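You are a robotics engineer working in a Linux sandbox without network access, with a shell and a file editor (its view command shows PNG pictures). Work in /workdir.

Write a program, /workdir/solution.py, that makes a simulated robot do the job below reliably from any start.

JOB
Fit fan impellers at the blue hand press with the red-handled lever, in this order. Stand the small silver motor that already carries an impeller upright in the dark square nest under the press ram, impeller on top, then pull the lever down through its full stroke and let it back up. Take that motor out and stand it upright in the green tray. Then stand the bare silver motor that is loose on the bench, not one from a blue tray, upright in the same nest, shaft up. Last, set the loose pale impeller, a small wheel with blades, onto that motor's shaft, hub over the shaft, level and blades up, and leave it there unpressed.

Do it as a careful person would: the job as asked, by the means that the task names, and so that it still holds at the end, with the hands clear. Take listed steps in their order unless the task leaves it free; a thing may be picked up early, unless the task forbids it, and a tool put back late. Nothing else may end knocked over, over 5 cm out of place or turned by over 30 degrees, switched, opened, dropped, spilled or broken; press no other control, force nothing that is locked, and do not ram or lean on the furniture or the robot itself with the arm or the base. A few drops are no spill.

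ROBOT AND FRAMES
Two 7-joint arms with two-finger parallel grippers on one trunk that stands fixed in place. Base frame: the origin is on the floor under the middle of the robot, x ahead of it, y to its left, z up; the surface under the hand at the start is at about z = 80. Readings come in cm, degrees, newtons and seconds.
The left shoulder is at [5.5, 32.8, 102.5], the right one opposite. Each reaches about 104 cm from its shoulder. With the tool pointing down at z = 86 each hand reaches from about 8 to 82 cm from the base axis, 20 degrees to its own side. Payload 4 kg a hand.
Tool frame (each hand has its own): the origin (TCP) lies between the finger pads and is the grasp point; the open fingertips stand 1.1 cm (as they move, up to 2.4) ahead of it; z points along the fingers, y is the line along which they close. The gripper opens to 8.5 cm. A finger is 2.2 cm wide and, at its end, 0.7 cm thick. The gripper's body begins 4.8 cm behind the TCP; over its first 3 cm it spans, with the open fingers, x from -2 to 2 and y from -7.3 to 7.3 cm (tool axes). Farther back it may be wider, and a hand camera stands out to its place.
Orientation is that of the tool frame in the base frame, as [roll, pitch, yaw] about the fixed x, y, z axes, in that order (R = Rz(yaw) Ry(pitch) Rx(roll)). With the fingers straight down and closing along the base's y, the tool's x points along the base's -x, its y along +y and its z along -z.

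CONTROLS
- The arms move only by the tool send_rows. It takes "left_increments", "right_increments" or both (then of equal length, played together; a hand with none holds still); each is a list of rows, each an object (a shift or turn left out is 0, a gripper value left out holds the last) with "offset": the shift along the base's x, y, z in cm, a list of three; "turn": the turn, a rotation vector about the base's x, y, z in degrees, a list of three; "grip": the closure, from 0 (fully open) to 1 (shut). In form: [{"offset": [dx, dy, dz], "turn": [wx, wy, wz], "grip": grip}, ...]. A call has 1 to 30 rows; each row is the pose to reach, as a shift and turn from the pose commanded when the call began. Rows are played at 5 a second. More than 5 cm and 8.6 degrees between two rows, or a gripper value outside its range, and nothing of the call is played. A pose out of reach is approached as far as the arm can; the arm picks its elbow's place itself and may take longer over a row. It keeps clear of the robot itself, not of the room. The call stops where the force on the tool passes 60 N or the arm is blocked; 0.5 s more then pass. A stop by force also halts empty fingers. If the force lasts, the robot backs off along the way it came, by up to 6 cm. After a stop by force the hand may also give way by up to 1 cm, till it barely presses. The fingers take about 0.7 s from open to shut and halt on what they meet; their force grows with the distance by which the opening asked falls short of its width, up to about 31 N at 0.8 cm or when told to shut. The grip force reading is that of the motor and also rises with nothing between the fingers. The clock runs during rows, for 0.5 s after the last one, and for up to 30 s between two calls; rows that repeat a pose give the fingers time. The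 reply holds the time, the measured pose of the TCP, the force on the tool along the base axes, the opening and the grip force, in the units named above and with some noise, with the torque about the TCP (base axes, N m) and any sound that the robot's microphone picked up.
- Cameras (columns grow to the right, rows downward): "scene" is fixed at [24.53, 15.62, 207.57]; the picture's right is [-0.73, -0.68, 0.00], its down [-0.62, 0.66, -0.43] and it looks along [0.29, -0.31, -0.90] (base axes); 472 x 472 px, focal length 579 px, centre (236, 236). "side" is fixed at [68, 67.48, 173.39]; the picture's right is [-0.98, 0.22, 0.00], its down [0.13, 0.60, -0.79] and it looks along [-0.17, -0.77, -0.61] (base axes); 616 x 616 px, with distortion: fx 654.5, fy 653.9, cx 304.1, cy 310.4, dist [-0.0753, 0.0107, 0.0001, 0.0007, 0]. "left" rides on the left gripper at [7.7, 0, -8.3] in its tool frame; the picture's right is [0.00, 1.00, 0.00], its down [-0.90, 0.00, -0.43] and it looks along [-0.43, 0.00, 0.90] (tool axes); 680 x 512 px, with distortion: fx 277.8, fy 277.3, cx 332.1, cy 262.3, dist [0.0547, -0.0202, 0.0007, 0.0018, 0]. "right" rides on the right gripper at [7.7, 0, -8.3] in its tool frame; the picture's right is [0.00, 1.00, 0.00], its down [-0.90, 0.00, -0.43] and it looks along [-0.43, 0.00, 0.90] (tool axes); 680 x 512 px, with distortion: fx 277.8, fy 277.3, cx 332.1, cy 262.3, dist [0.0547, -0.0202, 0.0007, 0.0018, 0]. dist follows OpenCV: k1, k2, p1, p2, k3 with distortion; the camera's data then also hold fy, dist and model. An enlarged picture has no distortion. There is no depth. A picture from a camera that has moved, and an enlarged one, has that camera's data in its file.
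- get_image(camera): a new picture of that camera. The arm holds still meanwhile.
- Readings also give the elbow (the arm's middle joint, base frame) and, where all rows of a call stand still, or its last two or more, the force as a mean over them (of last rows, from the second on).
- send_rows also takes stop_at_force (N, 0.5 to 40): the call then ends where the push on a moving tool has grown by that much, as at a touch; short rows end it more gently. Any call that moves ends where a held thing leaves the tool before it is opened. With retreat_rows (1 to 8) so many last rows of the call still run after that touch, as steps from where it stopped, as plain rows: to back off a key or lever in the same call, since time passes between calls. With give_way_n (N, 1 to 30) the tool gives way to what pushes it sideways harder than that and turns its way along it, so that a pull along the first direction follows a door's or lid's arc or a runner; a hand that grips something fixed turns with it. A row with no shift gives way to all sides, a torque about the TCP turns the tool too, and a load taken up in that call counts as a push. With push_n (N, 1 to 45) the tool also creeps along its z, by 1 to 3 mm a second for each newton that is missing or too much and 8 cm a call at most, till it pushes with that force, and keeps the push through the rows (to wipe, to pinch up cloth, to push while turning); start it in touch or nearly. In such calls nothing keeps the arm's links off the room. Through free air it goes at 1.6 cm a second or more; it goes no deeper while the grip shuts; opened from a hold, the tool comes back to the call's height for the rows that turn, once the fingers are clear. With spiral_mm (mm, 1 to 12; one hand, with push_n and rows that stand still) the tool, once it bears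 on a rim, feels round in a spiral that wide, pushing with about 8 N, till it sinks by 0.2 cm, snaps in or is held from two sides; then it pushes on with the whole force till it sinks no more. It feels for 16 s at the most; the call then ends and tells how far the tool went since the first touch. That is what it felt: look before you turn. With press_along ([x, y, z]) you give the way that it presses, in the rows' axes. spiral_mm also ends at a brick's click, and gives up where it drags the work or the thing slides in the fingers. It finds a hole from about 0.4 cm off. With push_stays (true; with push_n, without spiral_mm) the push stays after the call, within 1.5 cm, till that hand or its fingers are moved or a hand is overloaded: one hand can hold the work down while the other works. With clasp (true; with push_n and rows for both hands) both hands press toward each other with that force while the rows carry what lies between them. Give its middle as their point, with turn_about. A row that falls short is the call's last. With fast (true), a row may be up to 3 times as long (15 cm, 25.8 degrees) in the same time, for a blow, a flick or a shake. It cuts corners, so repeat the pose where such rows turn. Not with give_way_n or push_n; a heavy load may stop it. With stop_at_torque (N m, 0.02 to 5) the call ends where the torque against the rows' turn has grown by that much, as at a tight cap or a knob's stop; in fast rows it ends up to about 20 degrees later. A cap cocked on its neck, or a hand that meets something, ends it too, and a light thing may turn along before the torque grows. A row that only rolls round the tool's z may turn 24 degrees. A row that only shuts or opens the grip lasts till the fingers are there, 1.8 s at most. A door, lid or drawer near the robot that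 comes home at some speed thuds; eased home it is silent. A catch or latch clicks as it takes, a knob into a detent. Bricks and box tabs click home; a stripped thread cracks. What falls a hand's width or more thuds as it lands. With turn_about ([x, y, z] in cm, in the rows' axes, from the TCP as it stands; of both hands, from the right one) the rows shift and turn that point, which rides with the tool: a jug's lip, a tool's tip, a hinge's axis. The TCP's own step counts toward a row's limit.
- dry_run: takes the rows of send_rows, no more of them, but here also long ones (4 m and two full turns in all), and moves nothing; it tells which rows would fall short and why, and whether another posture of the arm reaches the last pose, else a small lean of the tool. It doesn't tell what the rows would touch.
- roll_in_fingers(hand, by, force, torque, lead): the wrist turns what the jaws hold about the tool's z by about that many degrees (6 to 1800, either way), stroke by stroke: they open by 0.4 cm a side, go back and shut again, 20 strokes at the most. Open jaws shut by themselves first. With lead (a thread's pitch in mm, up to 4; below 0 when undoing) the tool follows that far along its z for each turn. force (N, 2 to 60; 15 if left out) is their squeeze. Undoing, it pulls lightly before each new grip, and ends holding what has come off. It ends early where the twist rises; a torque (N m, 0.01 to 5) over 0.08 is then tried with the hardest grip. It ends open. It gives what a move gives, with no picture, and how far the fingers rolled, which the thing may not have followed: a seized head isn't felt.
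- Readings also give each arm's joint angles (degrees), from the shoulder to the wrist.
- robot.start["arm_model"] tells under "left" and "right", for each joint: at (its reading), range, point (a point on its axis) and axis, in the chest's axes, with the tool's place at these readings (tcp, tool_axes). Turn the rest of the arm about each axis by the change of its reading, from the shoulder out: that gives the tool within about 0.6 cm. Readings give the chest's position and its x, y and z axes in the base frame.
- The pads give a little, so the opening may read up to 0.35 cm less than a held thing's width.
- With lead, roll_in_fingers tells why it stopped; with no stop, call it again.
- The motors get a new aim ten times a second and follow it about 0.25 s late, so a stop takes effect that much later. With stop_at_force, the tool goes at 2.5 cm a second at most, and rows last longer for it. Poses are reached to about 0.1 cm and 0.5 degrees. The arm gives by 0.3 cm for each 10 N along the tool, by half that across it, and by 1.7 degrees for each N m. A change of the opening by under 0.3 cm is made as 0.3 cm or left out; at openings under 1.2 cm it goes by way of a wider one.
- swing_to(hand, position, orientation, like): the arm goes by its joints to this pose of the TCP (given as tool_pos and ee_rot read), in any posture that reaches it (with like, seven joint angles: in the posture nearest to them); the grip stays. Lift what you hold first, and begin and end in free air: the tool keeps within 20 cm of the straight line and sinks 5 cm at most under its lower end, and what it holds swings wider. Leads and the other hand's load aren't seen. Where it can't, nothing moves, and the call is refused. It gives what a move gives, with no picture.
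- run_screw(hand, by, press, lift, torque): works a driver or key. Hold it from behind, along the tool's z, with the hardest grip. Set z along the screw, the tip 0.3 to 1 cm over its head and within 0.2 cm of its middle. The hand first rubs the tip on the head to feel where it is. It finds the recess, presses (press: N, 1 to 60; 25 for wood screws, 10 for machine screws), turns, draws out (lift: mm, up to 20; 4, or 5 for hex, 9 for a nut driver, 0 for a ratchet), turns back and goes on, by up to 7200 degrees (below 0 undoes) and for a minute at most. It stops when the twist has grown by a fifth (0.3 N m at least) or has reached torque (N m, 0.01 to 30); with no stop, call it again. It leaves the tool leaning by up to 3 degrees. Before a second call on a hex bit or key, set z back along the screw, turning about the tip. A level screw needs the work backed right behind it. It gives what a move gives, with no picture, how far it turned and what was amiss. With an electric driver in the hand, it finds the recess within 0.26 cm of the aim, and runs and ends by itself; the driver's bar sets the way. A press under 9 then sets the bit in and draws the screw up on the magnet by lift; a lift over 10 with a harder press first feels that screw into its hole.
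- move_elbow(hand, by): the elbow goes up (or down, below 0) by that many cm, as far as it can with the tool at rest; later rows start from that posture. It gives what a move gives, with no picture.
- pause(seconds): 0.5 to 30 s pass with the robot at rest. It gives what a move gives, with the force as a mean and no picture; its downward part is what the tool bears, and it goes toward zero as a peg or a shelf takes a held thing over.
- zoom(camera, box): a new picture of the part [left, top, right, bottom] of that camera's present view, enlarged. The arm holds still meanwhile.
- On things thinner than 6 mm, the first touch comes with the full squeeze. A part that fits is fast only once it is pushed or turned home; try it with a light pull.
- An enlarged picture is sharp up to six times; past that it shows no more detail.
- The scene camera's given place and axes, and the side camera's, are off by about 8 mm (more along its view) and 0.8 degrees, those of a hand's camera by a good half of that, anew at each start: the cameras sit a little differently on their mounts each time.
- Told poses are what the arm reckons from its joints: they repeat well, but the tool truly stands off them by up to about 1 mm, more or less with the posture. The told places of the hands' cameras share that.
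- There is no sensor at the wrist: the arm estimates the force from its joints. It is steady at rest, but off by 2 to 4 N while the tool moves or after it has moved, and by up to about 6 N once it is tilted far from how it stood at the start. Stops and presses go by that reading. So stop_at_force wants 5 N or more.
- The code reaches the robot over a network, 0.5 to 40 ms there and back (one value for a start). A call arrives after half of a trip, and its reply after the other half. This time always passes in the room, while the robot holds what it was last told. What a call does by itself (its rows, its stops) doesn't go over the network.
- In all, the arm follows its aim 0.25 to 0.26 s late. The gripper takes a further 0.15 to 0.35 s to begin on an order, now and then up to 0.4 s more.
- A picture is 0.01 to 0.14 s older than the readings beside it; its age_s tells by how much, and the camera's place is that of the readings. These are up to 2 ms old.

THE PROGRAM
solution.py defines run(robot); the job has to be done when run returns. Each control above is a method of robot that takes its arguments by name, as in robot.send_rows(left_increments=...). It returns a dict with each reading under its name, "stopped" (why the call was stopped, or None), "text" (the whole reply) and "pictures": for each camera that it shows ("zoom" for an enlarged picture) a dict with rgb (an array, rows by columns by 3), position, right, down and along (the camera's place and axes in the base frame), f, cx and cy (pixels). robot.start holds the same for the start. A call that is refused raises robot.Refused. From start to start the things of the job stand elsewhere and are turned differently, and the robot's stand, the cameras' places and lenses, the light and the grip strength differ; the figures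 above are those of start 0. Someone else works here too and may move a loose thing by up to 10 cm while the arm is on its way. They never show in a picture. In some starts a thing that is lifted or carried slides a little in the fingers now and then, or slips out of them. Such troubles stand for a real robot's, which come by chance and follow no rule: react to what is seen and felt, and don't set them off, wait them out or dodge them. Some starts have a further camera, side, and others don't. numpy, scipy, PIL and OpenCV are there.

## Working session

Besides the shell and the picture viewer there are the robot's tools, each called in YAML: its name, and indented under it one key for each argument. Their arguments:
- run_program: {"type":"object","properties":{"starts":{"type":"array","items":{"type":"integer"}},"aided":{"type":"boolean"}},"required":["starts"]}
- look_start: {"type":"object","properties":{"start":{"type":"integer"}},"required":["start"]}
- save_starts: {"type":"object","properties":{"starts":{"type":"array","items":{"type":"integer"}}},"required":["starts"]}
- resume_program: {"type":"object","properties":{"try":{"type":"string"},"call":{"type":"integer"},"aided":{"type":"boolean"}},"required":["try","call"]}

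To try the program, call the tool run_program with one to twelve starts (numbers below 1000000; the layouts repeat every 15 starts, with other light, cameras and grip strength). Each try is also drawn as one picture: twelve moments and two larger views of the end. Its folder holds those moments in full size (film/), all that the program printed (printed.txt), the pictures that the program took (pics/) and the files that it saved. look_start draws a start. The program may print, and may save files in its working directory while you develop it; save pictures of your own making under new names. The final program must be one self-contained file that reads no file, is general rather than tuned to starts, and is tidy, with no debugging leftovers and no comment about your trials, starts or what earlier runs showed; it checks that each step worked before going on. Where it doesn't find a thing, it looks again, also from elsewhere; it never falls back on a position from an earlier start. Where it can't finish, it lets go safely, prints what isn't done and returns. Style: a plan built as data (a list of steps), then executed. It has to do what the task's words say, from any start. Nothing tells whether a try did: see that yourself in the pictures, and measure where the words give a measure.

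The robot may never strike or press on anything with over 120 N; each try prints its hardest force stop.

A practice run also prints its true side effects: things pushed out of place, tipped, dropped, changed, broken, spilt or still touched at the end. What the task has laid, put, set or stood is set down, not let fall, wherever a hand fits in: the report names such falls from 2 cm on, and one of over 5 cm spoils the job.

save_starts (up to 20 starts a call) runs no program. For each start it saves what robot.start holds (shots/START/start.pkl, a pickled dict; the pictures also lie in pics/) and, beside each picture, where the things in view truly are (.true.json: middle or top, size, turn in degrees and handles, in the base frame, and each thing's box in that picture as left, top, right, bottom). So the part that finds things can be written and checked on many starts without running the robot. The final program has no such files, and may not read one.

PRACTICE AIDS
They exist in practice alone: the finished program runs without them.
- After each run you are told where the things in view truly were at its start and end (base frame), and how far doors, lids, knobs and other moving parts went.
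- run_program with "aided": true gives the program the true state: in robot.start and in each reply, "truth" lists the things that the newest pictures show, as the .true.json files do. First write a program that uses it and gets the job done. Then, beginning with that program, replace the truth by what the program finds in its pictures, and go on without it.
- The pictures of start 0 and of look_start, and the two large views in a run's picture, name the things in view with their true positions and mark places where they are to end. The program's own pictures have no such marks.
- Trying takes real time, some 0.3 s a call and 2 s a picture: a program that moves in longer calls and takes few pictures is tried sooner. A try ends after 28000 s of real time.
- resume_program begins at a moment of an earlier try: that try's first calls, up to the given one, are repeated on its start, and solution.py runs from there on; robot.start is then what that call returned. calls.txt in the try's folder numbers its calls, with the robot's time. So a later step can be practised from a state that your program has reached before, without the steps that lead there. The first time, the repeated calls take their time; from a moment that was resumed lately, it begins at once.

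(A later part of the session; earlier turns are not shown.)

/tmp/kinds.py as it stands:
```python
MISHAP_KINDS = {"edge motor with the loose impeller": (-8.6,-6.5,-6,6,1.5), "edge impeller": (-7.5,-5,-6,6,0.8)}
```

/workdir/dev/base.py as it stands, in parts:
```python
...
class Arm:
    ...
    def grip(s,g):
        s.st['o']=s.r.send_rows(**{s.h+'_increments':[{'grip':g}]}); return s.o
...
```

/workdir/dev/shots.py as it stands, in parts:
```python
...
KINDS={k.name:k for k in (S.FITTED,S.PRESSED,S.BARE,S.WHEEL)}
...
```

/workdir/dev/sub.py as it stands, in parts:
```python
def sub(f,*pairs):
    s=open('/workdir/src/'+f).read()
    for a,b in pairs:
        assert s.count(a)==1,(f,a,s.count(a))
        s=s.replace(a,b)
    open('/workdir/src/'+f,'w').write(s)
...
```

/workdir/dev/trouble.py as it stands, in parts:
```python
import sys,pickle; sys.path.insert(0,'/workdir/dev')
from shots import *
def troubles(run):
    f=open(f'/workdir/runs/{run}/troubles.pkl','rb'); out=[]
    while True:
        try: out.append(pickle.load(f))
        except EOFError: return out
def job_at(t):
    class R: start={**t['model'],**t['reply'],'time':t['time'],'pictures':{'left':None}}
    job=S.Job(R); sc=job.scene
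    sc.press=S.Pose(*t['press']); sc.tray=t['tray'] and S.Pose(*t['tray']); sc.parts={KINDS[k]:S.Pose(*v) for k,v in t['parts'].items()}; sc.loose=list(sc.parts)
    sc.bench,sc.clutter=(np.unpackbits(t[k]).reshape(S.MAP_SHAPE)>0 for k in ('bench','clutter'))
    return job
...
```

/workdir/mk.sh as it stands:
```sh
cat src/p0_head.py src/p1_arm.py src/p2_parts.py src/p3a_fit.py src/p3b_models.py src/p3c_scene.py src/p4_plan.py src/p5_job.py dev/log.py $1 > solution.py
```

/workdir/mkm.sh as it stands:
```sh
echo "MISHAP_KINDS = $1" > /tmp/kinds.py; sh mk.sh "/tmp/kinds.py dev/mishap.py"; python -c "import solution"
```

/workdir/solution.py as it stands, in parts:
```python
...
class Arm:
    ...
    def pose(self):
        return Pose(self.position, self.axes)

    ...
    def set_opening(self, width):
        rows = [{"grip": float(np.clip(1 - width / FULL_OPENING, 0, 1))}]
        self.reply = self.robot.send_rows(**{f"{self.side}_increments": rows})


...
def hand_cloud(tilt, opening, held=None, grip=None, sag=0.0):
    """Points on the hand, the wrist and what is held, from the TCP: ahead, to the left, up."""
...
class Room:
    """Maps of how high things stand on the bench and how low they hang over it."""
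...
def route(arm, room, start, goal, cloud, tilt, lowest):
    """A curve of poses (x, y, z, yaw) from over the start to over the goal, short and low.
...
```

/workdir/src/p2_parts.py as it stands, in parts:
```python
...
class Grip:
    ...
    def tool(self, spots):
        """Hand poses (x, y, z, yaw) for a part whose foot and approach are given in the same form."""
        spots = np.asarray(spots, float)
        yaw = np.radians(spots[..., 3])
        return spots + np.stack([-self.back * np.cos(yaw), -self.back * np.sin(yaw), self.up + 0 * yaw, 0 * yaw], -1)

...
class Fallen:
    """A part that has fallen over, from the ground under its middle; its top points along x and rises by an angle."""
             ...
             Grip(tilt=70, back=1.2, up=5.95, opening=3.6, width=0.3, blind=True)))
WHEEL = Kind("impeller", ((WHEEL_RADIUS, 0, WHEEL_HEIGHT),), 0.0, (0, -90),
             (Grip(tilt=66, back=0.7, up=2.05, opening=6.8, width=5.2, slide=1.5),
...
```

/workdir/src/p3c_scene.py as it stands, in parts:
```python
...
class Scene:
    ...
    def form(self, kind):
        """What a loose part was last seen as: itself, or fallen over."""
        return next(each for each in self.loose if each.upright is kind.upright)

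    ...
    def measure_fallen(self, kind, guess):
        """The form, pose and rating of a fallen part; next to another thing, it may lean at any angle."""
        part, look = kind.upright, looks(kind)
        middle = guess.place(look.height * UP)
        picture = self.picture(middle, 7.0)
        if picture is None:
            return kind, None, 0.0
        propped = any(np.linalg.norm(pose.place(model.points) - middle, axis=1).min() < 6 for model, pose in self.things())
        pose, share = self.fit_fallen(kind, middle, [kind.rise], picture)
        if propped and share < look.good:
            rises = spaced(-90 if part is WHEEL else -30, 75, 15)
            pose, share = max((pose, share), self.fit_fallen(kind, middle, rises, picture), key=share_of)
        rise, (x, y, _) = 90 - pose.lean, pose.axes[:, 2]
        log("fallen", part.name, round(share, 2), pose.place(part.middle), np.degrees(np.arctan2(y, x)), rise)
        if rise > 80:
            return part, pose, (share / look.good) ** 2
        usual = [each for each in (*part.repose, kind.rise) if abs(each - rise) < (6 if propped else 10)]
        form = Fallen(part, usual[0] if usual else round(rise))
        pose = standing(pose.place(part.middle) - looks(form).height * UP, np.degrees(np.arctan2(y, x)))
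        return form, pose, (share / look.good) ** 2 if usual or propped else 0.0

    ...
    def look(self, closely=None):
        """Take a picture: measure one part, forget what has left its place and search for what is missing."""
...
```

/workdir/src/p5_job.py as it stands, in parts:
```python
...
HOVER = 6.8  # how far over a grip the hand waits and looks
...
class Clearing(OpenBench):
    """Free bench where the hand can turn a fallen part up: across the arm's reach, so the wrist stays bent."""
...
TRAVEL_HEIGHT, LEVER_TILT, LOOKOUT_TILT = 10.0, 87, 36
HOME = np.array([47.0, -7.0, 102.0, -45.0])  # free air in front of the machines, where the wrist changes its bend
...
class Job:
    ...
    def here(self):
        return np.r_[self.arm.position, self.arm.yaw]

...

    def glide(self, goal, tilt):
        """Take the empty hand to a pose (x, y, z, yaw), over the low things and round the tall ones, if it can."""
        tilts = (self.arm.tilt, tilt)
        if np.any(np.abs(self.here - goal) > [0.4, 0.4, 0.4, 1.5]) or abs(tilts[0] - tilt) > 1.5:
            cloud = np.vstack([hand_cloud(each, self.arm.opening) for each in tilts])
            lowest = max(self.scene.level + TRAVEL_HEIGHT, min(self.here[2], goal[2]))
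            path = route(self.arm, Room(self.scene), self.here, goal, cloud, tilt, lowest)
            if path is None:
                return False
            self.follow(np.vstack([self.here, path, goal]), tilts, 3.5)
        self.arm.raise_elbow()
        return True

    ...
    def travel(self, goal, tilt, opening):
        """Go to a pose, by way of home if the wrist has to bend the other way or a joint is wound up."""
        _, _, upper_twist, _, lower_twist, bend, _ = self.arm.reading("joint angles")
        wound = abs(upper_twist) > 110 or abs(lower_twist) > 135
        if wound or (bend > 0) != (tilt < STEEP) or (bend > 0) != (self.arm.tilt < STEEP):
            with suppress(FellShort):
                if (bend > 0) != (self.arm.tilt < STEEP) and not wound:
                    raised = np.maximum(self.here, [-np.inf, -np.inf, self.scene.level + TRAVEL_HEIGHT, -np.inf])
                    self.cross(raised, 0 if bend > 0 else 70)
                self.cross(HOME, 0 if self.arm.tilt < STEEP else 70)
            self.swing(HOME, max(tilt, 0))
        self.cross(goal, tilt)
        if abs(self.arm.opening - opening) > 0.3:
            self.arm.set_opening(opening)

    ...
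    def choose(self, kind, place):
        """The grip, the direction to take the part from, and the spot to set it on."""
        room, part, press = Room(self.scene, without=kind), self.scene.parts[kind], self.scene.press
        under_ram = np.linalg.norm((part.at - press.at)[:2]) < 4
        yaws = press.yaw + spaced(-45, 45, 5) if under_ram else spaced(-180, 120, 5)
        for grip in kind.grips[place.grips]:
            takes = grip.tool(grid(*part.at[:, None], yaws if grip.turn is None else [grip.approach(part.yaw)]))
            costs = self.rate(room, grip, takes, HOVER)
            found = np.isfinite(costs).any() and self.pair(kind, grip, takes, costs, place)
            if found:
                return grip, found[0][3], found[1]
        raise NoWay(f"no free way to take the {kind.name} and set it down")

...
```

run_program:
  starts: [112,113,114,115,116,117]

```text
start 112: the program ran to its end; ended at 453 s after 274 calls; force stops 0; side effects: none; picture: runs/036_start112/film.png
truly, at the start (base frame, cm): motor with loose impeller middle [59.3, 14.0, 82.6], turned 149.0 degrees; arbor press nest top [73.0, 13.0, 83.8], turned -90.0 degrees; arbor press lever middle [79.5, 7.0, 116.3], turned to -0.0 degrees (shut 0.0, open 100.0); passed tray top [43.7, -15.3, 80.4], turned 135.0 degrees; untested small motor middle [66.4, -2.2, 82.6], turned -148.0 degrees; unchecked impeller middle [46.5, 4.6, 80.8], turned -154.0 degrees; motor reject tray middle [45.0, -41.9, 82.5], turned 0.0 degrees; passed tray middle [43.7, -15.3, 81.5], turned 135.0 degrees; impeller middle [59.3, 14.0, 85.5], slid to 0.0 (shut 0.0, open 0.5); motor tester ram middle [75.0, -20.0, 103.9], slid to 0.0 (shut 0.0, open 8.5); arbor press ram middle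 [73.0, 13.0, 106.5], slid to -0.0 (shut 0.0, open 6.0)
truly, at the end (base frame, cm): motor with loose impeller middle [46.2, -20.8, 83.0], turned 104.0 degrees; arbor press nest top [73.0, 13.0, 83.8], turned -90.0 degrees; arbor press lever middle [79.5, 7.0, 116.3], turned to -0.0 degrees (shut 0.0, open 100.0); passed tray top [43.7, -15.3, 80.4], turned 135.0 degrees; untested small motor middle [72.9, 13.0, 86.4], turned -134.0 degrees; unchecked impeller middle [72.9, 13.0, 89.9], turned 153.0 degrees; arbor press ram middle [73.0, 13.0, 106.5], slid to 0.0 (shut 0.0, open 6.0); passed tray middle [43.7, -15.3, 81.5], turned 135.0 degrees; motor tester ram middle [75.0, -20.0, 103.9], slid to 0.0 (shut 0.0, open 8.5); impeller middle [46.2, -20.8, 85.4], slid to 0.5 (shut 0.0, open 0.5); motor bench tools drawer middle [47.0, -13.0, 69.0], slid to 0.0 (shut 0.0, open 35.2); to check tray middle [43.0, -66.9, 81.5], turned -90.0 degrees
truly, parts that move: arbor press lever turns from 0 (shut) to 100 (open) degrees: -0 at the start, -0 to 100 on the way, -0 at the end; impeller slides from 0 (shut) to 5 (open) mm: 0 at the start, 0 to 5 on the way, 5 at the end; motor tester ram slides from 0 (shut) to 85 (open) mm: 0 at the start, 0 to 0 on the way, 0 at the end; arbor press ram slides from 0 (shut) to 60 (open) mm: -0 at the start, -0 to 60 on the way, 0 at the end; impeller balancer power switch turns from 0 (shut) to 70 (open) degrees: 0 at the start, 0 to 0 on the way, 0 at the end; motor bench tools drawer slides from 0 (shut) to 352 (open) mm: 0 at the start, 0 to 0 on the way, 0 at the end; motor tester power switch turns from 0 (shut) to 70 (open) degrees: 0 at the start, 0 to 0 on the way, 0 at the end; motor tester start button slides from 0 (shut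) to 4 (open) mm: -0 at the start, -0 to -0 on the way, -0 at the end
Trouble while trying to stand the motor that carries an impeller in the nest: practice mishap.
Trouble while trying to stand the bare motor in the nest: the arm was stopped: stopped in row 8 (left hand): the held thing left the tool; the commanded pose is now the measured one.
Trouble while trying to set the loose impeller on its shaft: practice mishap.
The job is done.

start 113: the program ran to its end; ended at 455 s after 243 calls; force stops 0; side effects: none; picture: runs/036_start113/film.png
truly, at the start (base frame, cm): motor with loose impeller middle [56.9, 25.3, 82.6], turned 25.0 degrees; arbor press nest top [78.0, 8.0, 83.8], turned -90.0 degrees; arbor press lever middle [84.5, 2.0, 116.3], turned to -0.0 degrees (shut 0.0, open 100.0); passed tray top [45.7, -22.9, 80.4], turned 111.0 degrees; untested small motor middle [66.0, -7.3, 82.6], turned -16.0 degrees; unchecked impeller middle [49.9, -2.2, 80.8], turned -107.0 degrees; impeller middle [56.9, 25.3, 85.5], slid to 0.0 (shut 0.0, open 0.5); passed tray middle [45.7, -22.9, 81.5], turned 111.0 degrees; motor reject tray middle [50.0, -45.7, 82.5], turned 0.0 degrees; motor tester ram middle [80.0, -25.0, 103.9], slid to 0.0 (shut 0.0, open 8.5)
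truly, at the end (base frame, cm): motor with loose impeller middle [45.7, -29.0, 83.0], turned -77.0 degrees; arbor press nest top [78.0, 8.0, 83.8], turned -90.0 degrees; arbor press lever middle [84.5, 2.0, 116.3], turned to -0.0 degrees (shut 0.0, open 100.0); passed tray top [45.7, -22.9, 80.4], turned 111.0 degrees; untested small motor middle [78.1, 8.0, 86.4], turned 19.0 degrees; unchecked impeller middle [78.0, 7.9, 89.9], turned -94.0 degrees; arbor press ram middle [78.0, 8.0, 106.5], slid to 0.0 (shut 0.0, open 6.0); motor tester ram middle [80.0, -25.0, 103.9], slid to 0.0 (shut 0.0, open 8.5); motor bench tools drawer middle [52.0, -18.0, 69.0], slid to 0.0 (shut 0.0, open 35.2); passed tray middle [45.7, -22.9, 81.5], turned 111.0 degrees; impeller middle [45.7, -29.0, 85.4], slid to 0.5 (shut 0.0, open 0.5)
truly, parts that move: arbor press lever turns from 0 (shut) to 100 (open) degrees: -0 at the start, -0 to 99.9 on the way, -0 at the end; impeller slides from 0 (shut) to 5 (open) mm: 0 at the start, 0 to 5 on the way, 5 at the end; motor tester ram slides from 0 (shut) to 85 (open) mm: 0 at the start, 0 to 0 on the way, 0 at the end; arbor press ram slides from 0 (shut) to 60 (open) mm: -0 at the start, -0 to 59.9 on the way, 0 at the end; motor bench tools drawer slides from 0 (shut) to 352 (open) mm: 0 at the start, 0 to 0 on the way, 0 at the end; motor tester power switch turns from 0 (shut) to 70 (open) degrees: 0 at the start, 0 to 0 on the way, 0 at the end; motor tester start button slides from 0 (shut) to 4 (open) mm: -0 at the start, -0 to -0 on the way, -0 at the end
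Trouble while trying to stand the motor that carries an impeller in the nest: practice mishap.
Trouble while trying to set the loose impeller on its shaft: the arm was stopped: stopped in row 11 (left hand): the held thing left the tool; the commanded pose is now the measured one.
The job is done.

start 114: the program ran to its end; ended at 282 s after 181 calls; force stops 0; side effects: none; picture: runs/036_start114/film.png
truly, at the start (base frame, cm): motor with loose impeller middle [65.9, 39.8, 82.6], turned 89.0 degrees; arbor press nest top [73.0, 23.0, 83.8], turned -90.0 degrees; arbor press lever middle [79.5, 17.0, 116.3], turned to -0.0 degrees (shut 0.0, open 100.0); passed tray top [58.1, -25.7, 80.4], turned -22.0 degrees; untested small motor middle [58.6, 11.6, 82.6], turned 174.0 degrees; unchecked impeller middle [48.7, 13.7, 80.8], turned 11.0 degrees; motor reject tray middle [45.0, -50.3, 82.5], turned 0.0 degrees; arbor press ram middle [73.0, 23.0, 106.5], slid to -0.0 (shut 0.0, open 6.0); passed tray middle [58.1, -25.7, 81.5], turned -22.0 degrees; impeller middle [65.9, 39.8, 85.5], slid to 0.0 (shut 0.0, open 0.5); impeller balancer power switch middle [56.5, -56.0, 84.0], turned to 0.0 degrees (shut 0.0, open 70.0)
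truly, at the end (base frame, cm): motor with loose impeller middle [63.3, -24.1, 83.0], turned 12.0 degrees; arbor press nest top [73.0, 23.0, 83.8], turned -90.0 degrees; arbor press lever middle [79.5, 17.0, 116.3], turned to -0.0 degrees (shut 0.0, open 100.0); passed tray top [58.1, -25.7, 80.4], turned -22.0 degrees; untested small motor middle [72.8, 23.0, 86.4], turned 175.0 degrees; unchecked impeller middle [72.8, 23.0, 89.9], turned -8.0 degrees; arbor press ram middle [73.0, 23.0, 106.5], slid to 0.0 (shut 0.0, open 6.0); motor tester ram middle [75.0, -10.0, 103.9], slid to 0.0 (shut 0.0, open 8.5); motor bench tools drawer middle [47.0, -3.0, 69.0], slid to 0.0 (shut 0.0, open 35.2); to check tray middle [43.0, -75.3, 81.5], turned -90.0 degrees; motor reject tray middle [45.0, -50.3, 82.5], turned 0.0 degrees
truly, parts that move: arbor press lever turns from 0 (shut) to 100 (open) degrees: -0 at the start, -0 to 100 on the way, -0 at the end; arbor press ram slides from 0 (shut) to 60 (open) mm: -0 at the start, -0 to 60 on the way, 0 at the end; impeller slides from 0 (shut) to 5 (open) mm: 0 at the start, 0 to 5 on the way, 5 at the end; impeller balancer power switch turns from 0 (shut) to 70 (open) degrees: 0 at the start, 0 to 0 on the way, 0 at the end; motor tester ram slides from 0 (shut) to 85 (open) mm: 0 at the start, 0 to 0 on the way, 0 at the end; motor bench tools drawer slides from 0 (shut) to 352 (open) mm: 0 at the start, 0 to 0 on the way, 0 at the end; motor tester power switch turns from 0 (shut) to 70 (open) degrees: 0 at the start, 0 to 0 on the way, 0 at the end; motor tester start button slides from 0 (shut) to 4 (open) mm: -0 at the start, -0 to -0 on the way, -0 at the end
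Trouble while trying to stand the motor that carries an impeller in the nest: the arm fell short of its aim.
Trouble while trying to set the loose impeller on its shaft: practice mishap.
The job is done.

start 115: the program ran to its end; ended at 1034 s after 494 calls; force stops 0; side effects: none; picture: runs/036_start115/film.png
truly, at the start (base frame, cm): motor with loose impeller middle [53.3, 8.0, 82.6], turned 56.0 degrees; arbor press nest top [68.0, 8.0, 83.8], turned -90.0 degrees; arbor press lever middle [74.5, 2.0, 116.3], turned to -0.0 degrees (shut 0.0, open 100.0); passed tray top [49.6, -43.7, 80.4], turned -164.0 degrees; untested small motor middle [34.4, -13.2, 82.6], turned -100.0 degrees; unchecked impeller middle [51.3, -14.2, 80.8], turned 22.0 degrees; motor tester ram middle [70.0, -25.0, 103.9], slid to 0.0 (shut 0.0, open 8.5); passed tray middle [49.6, -43.7, 81.5], turned -164.0 degrees; arbor press ram middle [68.0, 8.0, 106.5], slid to -0.0 (shut 0.0, open 6.0); impeller middle [53.3, 8.0, 85.5], slid to 0.0 (shut 0.0, open 0.5); motor tester power switch middle [67.5, -37.7, 84.8], turned to 0.0 degrees (shut 0.0, open 70.0); motor tester start button middle [68.1, -43.0, 84.5], slid to -0.0 (shut 0.0, open 0.4); motor reject tray middle [40.0, -64.4, 82.5], turned 0.0 degrees
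truly, at the end (base frame, cm): motor with loose impeller middle [53.7, -47.6, 83.0], turned -102.0 degrees; arbor press nest top [68.0, 8.0, 83.8], turned -90.0 degrees; arbor press lever middle [74.5, 2.0, 116.3], turned to -0.0 degrees (shut 0.0, open 100.0); passed tray top [49.6, -43.7, 80.4], turned -164.0 degrees; untested small motor middle [68.0, 8.0, 86.4], turned -36.0 degrees; unchecked impeller middle [68.0, 8.0, 89.9], turned 54.0 degrees; arbor press ram middle [68.0, 8.0, 106.5], slid to 0.0 (shut 0.0, open 6.0); motor tester ram middle [70.0, -25.0, 103.9], slid to 0.0 (shut 0.0, open 8.5); motor bench tools drawer middle [42.0, -18.0, 69.0], slid to 0.0 (shut 0.0, open 35.2); motor reject tray middle [40.0, -64.4, 82.5], turned 0.0 degrees
truly, parts that move: arbor press lever turns from 0 (shut) to 100 (open) degrees: -0 at the start, -0 to 100 on the way, -0 at the end; motor tester ram slides from 0 (shut) to 85 (open) mm: 0 at the start, 0 to 0 on the way, 0 at the end; arbor press ram slides from 0 (shut) to 60 (open) mm: -0 at the start, -0 to 60 on the way, 0 at the end; impeller slides from 0 (shut) to 5 (open) mm: 0 at the start, 0 to 5 on the way, 5 at the end; motor tester power switch turns from 0 (shut) to 70 (open) degrees: 0 at the start, 0 to 0 on the way, 0 at the end; motor tester start button slides from 0 (shut) to 4 (open) mm: -0 at the start, -0 to -0 on the way, -0 at the end; impeller balancer power switch turns from 0 (shut) to 70 (open) degrees: 0 at the start, 0 to 0 on the way, 0 at the end; motor bench tools drawer slides from 0 (shut) to 352 (open) mm: 0 at the start, 0 to 0 on the way, 0 at the end
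Trouble while trying to stand the motor that carries an impeller in the nest: practice mishap.
Trouble while trying to stand that motor in the green tray: the arm was stopped: stopped in row 25 (left hand): the held thing left the tool; the commanded pose is now the measured one.
Trouble while trying to stand that motor in the green tray: no free way for the hand.
Trouble while trying to stand that motor in the green tray: no free way for the hand.
Trouble while trying to stand that motor in the green tray: no free way for the hand.
Trouble while trying to stand that motor in the green tray: no free way for the hand.
Trouble while trying to stand that motor in the green tray: the arm was stopped: stopped in row 8 (left hand): the held thing left the tool; the commanded pose is now the measured one.
Trouble while trying to set the loose impeller on its shaft: practice mishap.
Trouble while trying to set the loose impeller on its shaft: the arm was stopped: stopped in row 11 (left hand): the held thing left the tool; the commanded pose is now the measured one.
The job is done.

start 116: the program ran to its end; ended at 408 s after 235 calls; force stops 0; side effects: none; picture: runs/036_start116/film.png
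truly, at the start (base frame, cm): motor with loose impeller middle [54.9, 22.8, 82.6], turned 72.0 degrees; arbor press nest top [68.0, 8.0, 83.8], turned -90.0 degrees; arbor press lever middle [74.5, 2.0, 116.3], turned to -0.0 degrees (shut 0.0, open 100.0); passed tray top [39.5, -21.6, 80.4], turned 87.0 degrees; untested small motor middle [54.5, 16.0, 82.6], turned -14.0 degrees; unchecked impeller middle [40.7, -1.4, 80.8], turned 124.0 degrees; impeller middle [54.9, 22.8, 85.5], slid to 0.0 (shut 0.0, open 0.5); motor reject tray middle [40.0, -47.3, 82.5], turned 0.0 degrees; passed tray middle [39.5, -21.6, 81.5], turned 87.0 degrees; motor tester ram middle [70.0, -25.0, 103.9], slid to 0.0 (shut 0.0, open 8.5); arbor press ram middle [68.0, 8.0, 106.5], slid to -0.0 (shut 0.0, open 6.0); motor tester power switch middle [67.5, -37.7, 84.8], turned to 0.0 degrees (shut 0.0, open 70.0); motor tester start button middle [68.1, -43.0, 84.5], slid to -0.0 (shut 0.0, open 0.4)
truly, at the end (base frame, cm): motor with loose impeller middle [42.8, -27.3, 83.0], turned 141.0 degrees; arbor press nest top [68.0, 8.0, 83.8], turned -90.0 degrees; arbor press lever middle [74.5, 2.0, 116.3], turned to -0.0 degrees (shut 0.0, open 100.0); passed tray top [39.5, -21.6, 80.4], turned 87.0 degrees; untested small motor middle [68.0, 8.1, 86.4], turned -23.0 degrees; unchecked impeller middle [68.0, 8.1, 89.9], turned -173.0 degrees; arbor press ram middle [68.0, 8.0, 106.5], slid to 0.0 (shut 0.0, open 6.0); passed tray middle [39.5, -21.6, 81.5], turned 87.0 degrees; motor tester ram middle [70.0, -25.0, 103.9], slid to 0.0 (shut 0.0, open 8.5); motor bench tools drawer middle [42.0, -18.0, 69.0], slid to 0.0 (shut 0.0, open 35.2); to check tray middle [38.0, -72.3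, 81.5], turned -90.0 degrees; impeller middle [42.8, -27.3, 85.4], slid to 0.5 (shut 0.0, open 0.5); motor reject tray middle [40.0, -47.3, 82.5], turned 0.0 degrees
truly, parts that move: arbor press lever turns from 0 (shut) to 100 (open) degrees: -0 at the start, -0 to 100 on the way, -0 at the end; impeller slides from 0 (shut) to 5 (open) mm: 0 at the start, 0 to 5 on the way, 5 at the end; motor tester ram slides from 0 (shut) to 85 (open) mm: 0 at the start, 0 to 0 on the way, 0 at the end; arbor press ram slides from 0 (shut) to 60 (open) mm: -0 at the start, -0 to 60 on the way, 0 at the end; motor tester power switch turns from 0 (shut) to 70 (open) degrees: 0 at the start, 0 to 0 on the way, 0 at the end; motor tester start button slides from 0 (shut) to 4 (open) mm: -0 at the start, -0 to -0 on the way, -0 at the end; impeller balancer power switch turns from 0 (shut) to 70 (open) degrees: 0 at the start, 0 to 0 on the way, 0 at the end; motor bench tools drawer slides from 0 (shut) to 352 (open) mm: 0 at the start, 0 to 0 on the way, 0 at the end
Trouble while trying to stand the motor that carries an impeller in the nest: practice mishap.
Trouble while trying to set the loose impeller on its shaft: the arm was stopped: stopped in row 10 (left hand): the held thing left the tool; the commanded pose is now the measured one.
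The job is done.

start 117: the program ran to its end; ended at 344 s after 204 calls; force stops 0; side effects: none; picture: runs/036_start117/film.png
truly, at the start (base frame, cm): motor with loose impeller middle [48.7, 25.9, 82.6], turned 24.0 degrees; arbor press nest top [68.0, 13.0, 83.8], turned -90.0 degrees; arbor press lever middle [74.5, 7.0, 116.3], turned to -0.0 degrees (shut 0.0, open 100.0); passed tray top [41.3, -24.1, 80.4], turned -95.0 degrees; untested small motor middle [51.1, 32.9, 82.6], turned -143.0 degrees; unchecked impeller middle [41.4, -5.9, 80.8], turned -26.0 degrees; impeller middle [48.7, 25.9, 85.5], slid to 0.0 (shut 0.0, open 0.5); passed tray middle [41.3, -24.1, 81.5], turned -95.0 degrees; motor reject tray middle [40.0, -46.2, 82.5], turned 0.0 degrees; motor tester ram middle [70.0, -20.0, 103.9], slid to 0.0 (shut 0.0, open 8.5); arbor press ram middle [68.0, 13.0, 106.5], slid to -0.0 (shut 0.0, open 6.0); motor tester power switch middle [67.5, -32.7, 84.8], turned to 0.0 degrees (shut 0.0, open 70.0); motor tester start button middle [68.1, -38.0, 84.5], slid to -0.0 (shut 0.0, open 0.4)
truly, at the end (base frame, cm): motor with loose impeller middle [44.5, -28.7, 83.0], turned -14.0 degrees; arbor press nest top [68.0, 13.0, 83.8], turned -90.0 degrees; arbor press lever middle [74.5, 7.0, 116.3], turned to -0.0 degrees (shut 0.0, open 100.0); passed tray top [41.3, -24.1, 80.4], turned -94.0 degrees; untested small motor middle [68.0, 12.9, 86.4], turned -109.0 degrees; unchecked impeller middle [68.0, 12.9, 89.9], turned 23.0 degrees; arbor press ram middle [68.0, 13.0, 106.5], slid to 0.0 (shut 0.0, open 6.0); motor tester ram middle [70.0, -20.0, 103.9], slid to 0.0 (shut 0.0, open 8.5); motor bench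 tools drawer middle [42.0, -13.0, 69.0], slid to 0.0 (shut 0.0, open 35.2); to check tray middle [38.0, -71.2, 81.5], turned -90.0 degrees; passed tray middle [41.3, -24.1, 81.5], turned -94.0 degrees; impeller middle [44.5, -28.7, 85.4], slid to 0.5 (shut 0.0, open 0.5); motor reject tray middle [40.0, -46.2, 82.5], turned 0.0 degrees
truly, parts that move: arbor press lever turns from 0 (shut) to 100 (open) degrees: -0 at the start, -0 to 100 on the way, -0 at the end; impeller slides from 0 (shut) to 5 (open) mm: 0 at the start, 0 to 5 on the way, 5 at the end; motor tester ram slides from 0 (shut) to 85 (open) mm: 0 at the start, 0 to 0 on the way, 0 at the end; arbor press ram slides from 0 (shut) to 60 (open) mm: -0 at the start, -0 to 60 on the way, 0 at the end; motor tester power switch turns from 0 (shut) to 70 (open) degrees: 0 at the start, 0 to 0 on the way, 0 at the end; motor tester start button slides from 0 (shut) to 4 (open) mm: -0 at the start, -0 to -0 on the way, -0 at the end; impeller balancer power switch turns from 0 (shut) to 70 (open) degrees: 0 at the start, 0 to 0 on the way, 0 at the end; motor bench tools drawer slides from 0 (shut) to 352 (open) mm: 0 at the start, 0 to 0 on the way, 0 at the end
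Trouble while trying to stand the motor that carries an impeller in the nest: the arm fell short of its aim.
Trouble while trying to set the loose impeller on its shaft: practice mishap.
The job is done.
```

```bash
cd /workdir; for s in 112 113 114 116 117; do echo == $s; grep "MISHAP\|TROUBLE\|TAKEN\|fallen\|draw back" runs/036_start$s/log.txt | grep -v "candidate\|snapped" | cut -c1-135; done
```

```text
== 112
64 TAKEN motor with the loose impeller 70 2.70 2.68
70 MISHAP edge motor with the loose impeller [-7.01 4.12 2.70]
70 TROUBLE practice mishap [64.96 17.51 86.61 -18.89] 69.90 6.40 ['move', '_put_and_knock', 'put', '_carry_and_spill']
88 TAKEN motor with the loose impeller 70 2.70 2.68
162 TAKEN pressed motor 70 2.55 2.68
196 TAKEN bare motor 70 2.75 2.72
199 TROUBLE the arm was stopped: stopped in row 8 (left hand): the held thing left the tool; the commanded pose is now the measured one
217 TAKEN bare motor 70 5.95 0.32
244 TAKEN bare motor 70 2.75 2.68
278 TAKEN impeller 66 2.05 5.08
285 MISHAP edge impeller [-6.24 -4.86 2.05]
285 TROUBLE practice mishap [65.96 8.20 86.19 0.53] 65.90 6.84 ['move', '_put_and_knock', 'put', '_carry_and_spill']
292 fallen impeller 0.37 [58.54 11.85 83.07] -1.23 -4.34
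296 fallen impeller 0.43 [89.77 -12.41 82.68] -67.61 -0.85
300 fallen impeller 0.50 [97.85 21.20 82.73] 50.00 0.00
303 fallen impeller 0.87 [59.41 9.03 80.91] 170.68 -85.08
325 fallen impeller 0.95 [59.42 8.98 80.82] 76.65 -89.50
333 TAKEN fallen impeller -24 2.48 5.08
354 fallen impeller 0.89 [54.58 -0.34 82.61] -109.67 -0.63
373 fallen impeller 0.90 [54.55 -0.43 82.60] -109.49 -0.07
382 TAKEN fallen impeller -24 3.30 5.00
431 TAKEN impeller 66 2.05 5.16
== 113
63 TAKEN motor with the loose impeller 70 2.70 2.72
70 MISHAP edge motor with the loose impeller [-8.54 -5.02 2.70]
70 TROUBLE practice mishap [68.16 3.19 85.15 -9.55] 69.90 6.40 ['move', '_put_and_knock', 'put', '_carry_and_spill']
75 fallen motor with the loose impeller 0.31 [93.75 -18.33 82.16] -36.42 13.45
80 fallen motor with the loose impeller 0.89 [67.86 3.71 82.46] -56.15 13.48
91 fallen motor with the loose impeller 0.83 [68.01 3.77 82.32] -56.25 13.38
111 fallen motor with the loose impeller 0.31 [94.85 -19.10 81.85] -41.26 14.66
116 fallen motor with the loose impeller 0.39 [66.21 -65.73 82.36] -126.74 11.03
121 fallen motor with the loose impeller 0.36 [61.68 -43.52 81.87] -174.96 7.36
131 TAKEN fallen motor with the loose impeller 66 2.34 2.72
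147 fallen motor with the loose impeller 0.82 [62.18 12.70 82.30] -73.21 12.91
153 fallen motor with the loose impeller 0.33 [93.54 -17.91 82.17] -48.07 11.40
158 fallen motor with the loose impeller 0.38 [66.21 -65.81 82.35] -123.28 10.61
163 fallen motor with the loose impeller 0.37 [58.47 -38.50 82.10] -101.25 35.95
200 fallen motor with the loose impeller 0.87 [62.19 12.53 82.17] -73.18 13.60
210 TAKEN fallen motor with the loose impeller -12 3.35 2.68
261 TAKEN motor with the loose impeller 70 2.70 2.72
337 TAKEN pressed motor 70 2.55 2.72
372 TAKEN bare motor 70 2.75 2.72
406 TAKEN impeller 66 2.05 5.04
409 TROUBLE the arm was stopped: stopped in row 11 (left hand): the held thing left the tool; the commanded pose is now the measured on
426 TAKEN impeller 66 2.05 5.16
== 114
65 TAKEN motor with the loose impeller 70 2.70 2.72
70 TROUBLE the arm fell short of its aim [56.57 23.80 85.45 -0.85] 70.10 2.72 ['move', '_put_and_knock', 'put', '_carry_and_spill', 'fo
98 TAKEN motor with the loose impeller 70 2.70 2.75
170 TAKEN pressed motor 70 2.55 2.72
205 TAKEN bare motor 70 2.75 2.72
237 TAKEN impeller 66 2.05 5.17
243 MISHAP edge impeller [-7.33 -1.19 2.05]
243 TROUBLE practice mishap [64.90 21.64 86.31 13.08] 65.80 6.77 ['move', '_put_and_knock', 'put', '_carry_and_spill']
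258 TAKEN impeller 66 2.05 5.11
== 116
64 TAKEN motor with the loose impeller 70 2.70 2.77
71 MISHAP edge motor with the loose impeller [-6.65 2.28 2.70]
71 TROUBLE practice mishap [59.99 10.17 87.32 5.56] 70.20 6.38 ['move', '_put_and_knock', 'put', '_carry_and_spill']
76 fallen motor with the loose impeller 0.25 [83.76 -18.08 82.07] -35.72 11.23
81 fallen motor with the loose impeller 0.30 [70.58 28.60 83.07] -2.78 2.07
86 fallen motor with the loose impeller 0.86 [58.71 9.83 82.13] -91.09 13.74
112 fallen motor with the loose impeller 0.85 [58.72 9.81 82.17] -91.04 12.82
122 TAKEN fallen motor with the loose impeller 25 3.96 5.28
138 fallen motor with the loose impeller 0.84 [45.92 13.55 82.16] -85.12 13.63
156 fallen motor with the loose impeller 0.88 [45.95 13.56 82.20] -85.09 13.44
165 TAKEN fallen motor with the loose impeller -12 3.35 2.70
216 TAKEN motor with the loose impeller 70 2.70 2.77
293 TAKEN pressed motor 70 2.55 2.77
329 TAKEN bare motor 70 2.75 2.74
362 TAKEN impeller 66 2.05 5.17
364 TROUBLE the arm was stopped: stopped in row 10 (left hand): the held thing left the tool; the commanded pose is now the measured on
380 TAKEN impeller 66 2.05 5.02
== 117
62 TAKEN motor with the loose impeller 70 2.70 2.64
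67 TROUBLE the arm fell short of its aim [50.79 11.27 85.71 -8.79] 70.00 2.64 ['move', '_put_and_knock', 'put', '_carry_and_spill', 'fo
89 TAKEN motor with the loose impeller 70 2.70 2.68
165 TAKEN pressed motor 70 2.55 2.68
202 TAKEN bare motor 70 2.75 2.72
236 TAKEN impeller 66 2.05 5.16
245 MISHAP edge impeller [-6.11 0.78 2.05]
245 TROUBLE practice mishap [61.19 13.59 86.31 12.89] 66.10 6.80 ['move', '_put_and_knock', 'put', '_carry_and_spill']
252 fallen impeller 0.85 [60.60 13.27 82.78] -179.90 34.66
273 fallen impeller 0.87 [60.63 13.25 82.77] -179.73 34.60
283 TAKEN fallen impeller 66 3.26 5.16
301 fallen impeller 0.56 [50.32 5.62 80.82] -51.11 45.03
317 TAKEN impeller 66 2.05 5.00
```

```bash
cd /workdir && grep "MISHAP\|TROUBLE\|TAKEN\|fallen\|draw back\|DONE\|LETGO" runs/036_start115/log.txt | grep -v "candidate" | cut -c1-190
```

```text
33 DONE look over the bench
64 TAKEN motor with the loose impeller 70 2.70 2.73
69 MISHAP edge motor with the loose impeller [-7.91 -3.75 2.70]
69 TROUBLE practice mishap [58.59 4.37 87.36 -15.71] 70.51 6.53 ['move', '_put_and_knock', 'put', '_carry_and_spill']
69 LETGO
74 fallen motor with the loose impeller 0.26 [82.56 -17.32 82.59] -35.96 10.11
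79 fallen motor with the loose impeller 0.26 [71.58 29.27 82.26] -10.46 9.30
84 fallen motor with the loose impeller 0.46 [93.32 13.98 82.44] -108.70 7.67
107 fallen motor with the loose impeller 0.87 [50.53 4.96 82.24] 113.95 13.65
107    snapped fallen motor with the loose impeller [50.53 4.96 80.09]
142 fallen motor with the loose impeller 0.87 [50.57 4.85 82.17] 113.95 13.73
142    snapped fallen motor with the loose impeller [50.56 4.88 80.09]
152 TAKEN fallen motor with the loose impeller 66 3.00 4.99
162 LETGO
169 fallen motor with the loose impeller 0.87 [53.47 16.87 82.14] 76.59 13.68
169    snapped fallen motor with the loose impeller [53.48 16.91 80.09]
196 fallen motor with the loose impeller 0.88 [53.43 16.88 82.22] 76.59 13.41
196    snapped fallen motor with the loose impeller [53.43 16.89 80.09]
206 TAKEN fallen motor with the loose impeller -12 3.35 2.68
219 LETGO
258 TAKEN motor with the loose impeller 70 2.70 2.73
270 LETGO
279 DONE stand the motor that carries an impeller in the nest
325 DONE pull the lever through its stroke and let it back up
336 TAKEN pressed motor 70 2.55 2.68
341 TROUBLE the arm was stopped: stopped in row 25 (left hand): the held thing left the tool; the commanded pose is now the measured one [56.25 -23.97 84.71 -27.32] 70.50 0.00 ['move', '_put
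341 LETGO
347 fallen pressed motor 0.34 [80.62 -65.30 82.04] -57.97 10.93
352 fallen pressed motor 0.86 [58.05 -27.65 82.32] -81.37 15.08
352    snapped fallen pressed motor [58.09 -27.69 80.09]
366 draw back
372 TROUBLE no free way for the hand [46.99 -7.05 101.93 -44.66] 24.90 6.40 ['move', '_put_and_knock', 'put', 'approach', 'travel', 'cross']
377 fallen pressed motor 0.83 [58.08 -27.56 82.25] -82.13 18.18
400 fallen pressed motor 0.28 [66.06 -15.89 80.75] -89.72 15.90
400    snapped fallen pressed motor [58.08 -27.58 80.09]
400 draw back
410 TROUBLE no free way for the hand [46.95 -7.06 101.94 -45.17] 24.80 6.40 ['move', '_put_and_knock', 'put', 'approach', 'travel', 'cross']
416 fallen pressed motor 0.83 [58.11 -27.62 82.23] -81.90 17.91
439 fallen pressed motor 0.29 [65.78 -15.53 81.54] -90.56 11.61
439    snapped fallen pressed motor [58.10 -27.62 80.09]
439 draw back
449 TROUBLE no free way for the hand [46.97 -7.02 101.91 -45.16] 24.90 6.40 ['move', '_put_and_knock', 'put', 'approach', 'travel', 'cross']
454 fallen pressed motor 0.85 [58.06 -27.61 82.26] -81.62 15.92
454    snapped fallen pressed motor [58.07 -27.63 80.09]
454 draw back
481 TROUBLE no free way for the hand [47.02 -7.03 101.98 -45.16] 25.00 6.40 ['move', '_put_and_knock', 'put', 'approach', 'travel', 'cross']
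486 fallen pressed motor 0.83 [58.10 -27.60 82.28] -82.22 18.44
510 fallen pressed motor 0.30 [66.05 -15.65 81.25] -89.69 11.56
510    snapped fallen pressed motor [58.11 -27.63 80.09]
533 fallen pressed motor 0.81 [58.18 -27.66 82.27] -81.55 14.76
553 fallen pressed motor 0.41 [50.45 -71.38 81.98] -178.83 16.46
558 fallen pressed motor 0.40 [50.70 -66.02 82.42] -175.13 19.83
563 fallen pressed motor 0.43 [74.48 -68.01 82.23] -68.48 21.69
563    snapped fallen pressed motor [58.18 -27.67 80.09]
572 TAKEN fallen pressed motor 66 2.86 2.65
584 LETGO
590 fallen pressed motor 0.80 [52.10 -3.71 82.22] -93.77 14.90
596 fallen pressed motor 0.33 [50.58 -62.09 82.52] -44.61 9.71
600 fallen pressed motor 0.49 [48.21 -30.17 81.82] -65.85 65.87
622 fallen pressed motor 0.48 [51.11 -73.12 81.70] -175.06 8.68
622    snapped fallen pressed motor [52.10 -3.70 80.09]
644 fallen pressed motor 0.88 [52.07 -3.85 82.20] -93.63 15.65
644    snapped fallen pressed motor [52.07 -3.87 80.09]
654 TAKEN fallen pressed motor -10 3.37 2.65
656 TROUBLE the arm was stopped: stopped in row 8 (left hand): the held thing left the tool; the commanded pose is now the measured one [46.39 -0.90 86.06 -96.15] -9.90 0.00 ['move', '_put_a
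656 LETGO
662 fallen pressed motor 0.87 [49.69 -3.45 82.19] -105.09 15.08
662    snapped fallen pressed motor [49.68 -3.46 80.09]
671 fallen pressed motor 0.89 [49.74 -3.47 82.21] -105.04 14.92
671    snapped fallen pressed motor [49.74 -3.49 80.09]
680 TAKEN fallen pressed motor -10 3.37 2.68
693 LETGO
729 TAKEN pressed motor 70 2.55 2.65
747 LETGO
753 DONE stand that motor in the green tray
767 TAKEN bare motor 70 2.75 2.68
782 LETGO
790 DONE stand the bare motor in the nest
803 TAKEN impeller 66 2.05 5.07
809 MISHAP edge impeller [-5.80 -3.67 2.05]
809 TROUBLE practice mishap [61.50 4.31 86.22 11.37] 66.20 6.84 ['move', '_put_and_knock', 'put', '_carry_and_spill']
809 LETGO
814 fallen impeller 0.31 [85.06 -20.36 82.75] -45.02 -1.78
818 fallen impeller 0.50 [95.00 17.95 82.79] -70.00 0.00
820 fallen impeller 0.31 [74.05 30.82 82.43] 67.35 -6.74
823 fallen impeller 0.34 [88.80 -21.73 81.24] -88.69 -82.69
826 fallen impeller 0.76 [54.79 4.64 80.89] 169.36 -83.82
838 fallen impeller 0.45 [94.46 18.87 81.19] -60.70 -80.50
838    snapped fallen impeller [54.76 4.62 80.09]
844 fallen impeller 0.93 [54.74 4.68 80.97] -112.90 -89.48
844    snapped fallen impeller [54.77 4.67 80.09]
866 fallen impeller 0.94 [54.78 4.59 80.87] 65.91 -89.39
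866    snapped fallen impeller [54.78 4.60 80.09]
874 TAKEN fallen impeller -24 2.48 5.15
877 TROUBLE the arm was stopped: stopped in row 11 (left hand): the held thing left the tool; the commanded pose is now the measured one [48.54 -4.75 85.20 -116.44] -24.30 4.00 ['move', '_pu
877 LETGO
885 fallen impeller 0.82 [49.37 -3.32 81.10] 64.88 -32.06
888 fallen impeller 0.83 [49.37 -3.32 81.10] 64.92 -32.16
891 fallen impeller 0.84 [49.38 -3.32 81.09] 64.87 -32.21
895 fallen impeller 0.94 [49.25 -3.59 80.91] 96.00 -89.54
895    snapped fallen impeller [49.26 -3.57 80.09]
901 fallen impeller 0.94 [49.26 -3.60 80.87] 92.75 -89.43
901    snapped fallen impeller [49.26 -3.61 80.09]
909 TAKEN fallen impeller -24 2.48 5.20
922 LETGO
931 fallen impeller 0.86 [39.90 -9.52 82.66] -106.83 -0.78
931    snapped fallen impeller [39.90 -9.51 80.09]
950 fallen impeller 0.86 [39.90 -9.67 82.72] -106.61 -0.13
950    snapped fallen impeller [39.91 -9.64 80.09]
957 TAKEN fallen impeller -24 3.30 5.15
970 LETGO
1007 TAKEN impeller 66 2.05 5.15
1026 LETGO
1032 DONE set the loose impeller on its shaft
1034 DONE take the hand away
```

```bash
cd /workdir && for s in 114 117; do awk '$1>=60 && $1<=72' runs/036_start$s/log.txt | cut -c1-220; grep -n "" runs/036_start$s/calls.txt | awk -F'[ :]+' '{print}' | sed -n '38,52p' | cut -c1-200; done
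```

```text
60 motor with the loose impeller 0.73 [65.90 39.79 80.05] 2.04 0.19
60    snapped motor with the loose impeller [65.88 39.79 80.05]
65 TAKEN motor with the loose impeller 70 2.70 2.72
70 >> left hand out of reach, approached as far as the arm can: row 20 (row 20: joint 4 at its end (1 is at the shoulder); short by 0.9 cm and 5.0 degrees)
70 TROUBLE the arm fell short of its aim [56.57 23.80 85.45 -0.85] 70.10 2.72 ['move', '_put_and_knock', 'put', '_carry_and_spill', 'follow', '_arm_follow_and_lose', 'follow']
38:38 63.7 s send_rows
39:39 65.4 s send_rows
40:40 70.5 s send_rows
41:41 74.5 s send_rows
42:42 75.5 s pause
43:43 75.5 s zoom
44:44 77.1 s send_rows
45:45 78.2 s pause
46:46 78.2 s zoom
47:47 81.0 s send_rows
48:48 82.3 s send_rows
49:49 84.3 s send_rows
50:50 85.3 s pause
51:51 85.3 s get_image
52:52 89.8 s send_rows
62 TAKEN motor with the loose impeller 70 2.70 2.64
67 >> left hand out of reach, approached as far as the arm can: row 20 (row 20: joint 4 at its end (1 is at the shoulder); short by 0.5 cm and 2.0 degrees)
67 TROUBLE the arm fell short of its aim [50.79 11.27 85.71 -8.79] 70.00 2.64 ['move', '_put_and_knock', 'put', '_carry_and_spill', 'follow', '_arm_follow_and_lose', 'follow']
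71 motor with the loose impeller 0.70 [53.73 11.14 82.07] -16.23 0.89
38:38 61.9 s send_rows
39:39 66.7 s send_rows
40:40 69.7 s send_rows
41:41 70.7 s pause
42:42 70.7 s zoom
43:43 72.3 s send_rows
44:44 73.3 s pause
45:45 73.3 s zoom
46:46 75.7 s send_rows
47:47 77.0 s send_rows
48:48 79.0 s send_rows
49:49 80.0 s pause
50:50 80.0 s get_image
51:51 81.9 s send_rows
52:52 82.9 s pause
```

```bash
cd /workdir && cat > /tmp/e6.py <<'EOF'
import sys; sys.path.insert(0,'/workdir/dev')
from sub import *
sub('p2_parts.py',('0.0, (0, -90),','0.0, (-90, 0),'))
sub('p3c_scene.py',('if propped and share < look.good:','if propped and (share < look.good or abs(90 - pose.lean - kind.rise) > 10):'))
sub('p5_job.py',('''    def glide(self, goal, tilt):
''','''    def gliding_way(self, start, goal, tilts, opening):
        cloud = np.vstack([hand_cloud(tilt, opening) for tilt in set(tilts)])
        lowest = max(self.scene.level + TRAVEL_HEIGHT, min(start[2], goal[2]))
        return route(self.arm, Room(self.scene), start, goal, cloud, tilts[1], lowest)

    def glide(self, goal, tilt):
'''),('''            cloud = np.vstack([hand_cloud(each, self.arm.opening) for each in tilts])
            lowest = max(self.scene.level + TRAVEL_HEIGHT, min(self.here[2], goal[2]))
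            path = route(self.arm, Room(self.scene), self.here, goal, cloud, tilt, lowest)
''','''            path = self.gliding_way(self.here, goal, tilts, self.arm.opening)
'''),('''        _, _, upper_twist, _, lower_twist, bend, _ = self''','''        if opening < self.arm.opening - 0.3:
            self.arm.set_opening(opening)
        _, _, upper_twist, _, lower_twist, bend, _ = self'''),
('        if abs(self.arm.opening - opening) > 0.3:\n','        if opening > self.arm.opening + 0.3:\n'),
('''            if found:
                return grip''','''            if found and any(self.gliding_way(start, found[0] + [0, 0, HOVER, 0], (grip.tilt, grip.tilt), grip.opening)
                             is not None for start in (self.here, HOME)):
                return grip'''))
EOF
python /tmp/e6.py && sh mk.sh && cat > /tmp/t.py <<'EOF'
import sys,time; sys.path.insert(0,'/workdir/dev')
from trouble import *
t=troubles('036_start115')[2]
import solution as S
KINDS['fallen pressed motor']=S.Fallen(S.PRESSED,16)
job=job_at(t); sc=job.scene; form=sc.form(S.PRESSED); print(sc.parts[form].at,sc.parts[form].yaw)
t0=time.time(); g,y,s=job.choose(form,S.Clearing(sc.parts[form].at,form,False)); print(g,y,s,time.time()-t0)
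for o in (g.opening,6.4): print(job.gliding_way(job.here,g.tool(np.r_[sc.parts[form].at+S.HOVER*S.UP,y]),(g.tilt,g.tilt),o) is not None)
EOF
python /tmp/t.py
```

```text
[ 58.08867067 -27.68899751  80.09137611] -81.37090030525076
Grip(tilt=25, back=np.float64(1.4745173396311932), up=np.float64(2.970157630255902), opening=np.float64(4.6), width=2.8, blind=True, turn=np.float64(0.0), slide=2.3) -81.37090030525076 [ 52.08867067  -3.68899751  80.09137611 -93.69662039] 0.6604571342468262
True
False
```

```bash
cd /workdir && sh mkm.sh '{"knock motor with the loose impeller": (-100,100), "edge bare motor": (-4,1,-3.5,3.5,0.8), "edge impeller": (-4.5,-1.5,-4,4,0.3)}' && echo ok
```

```text
ok
```

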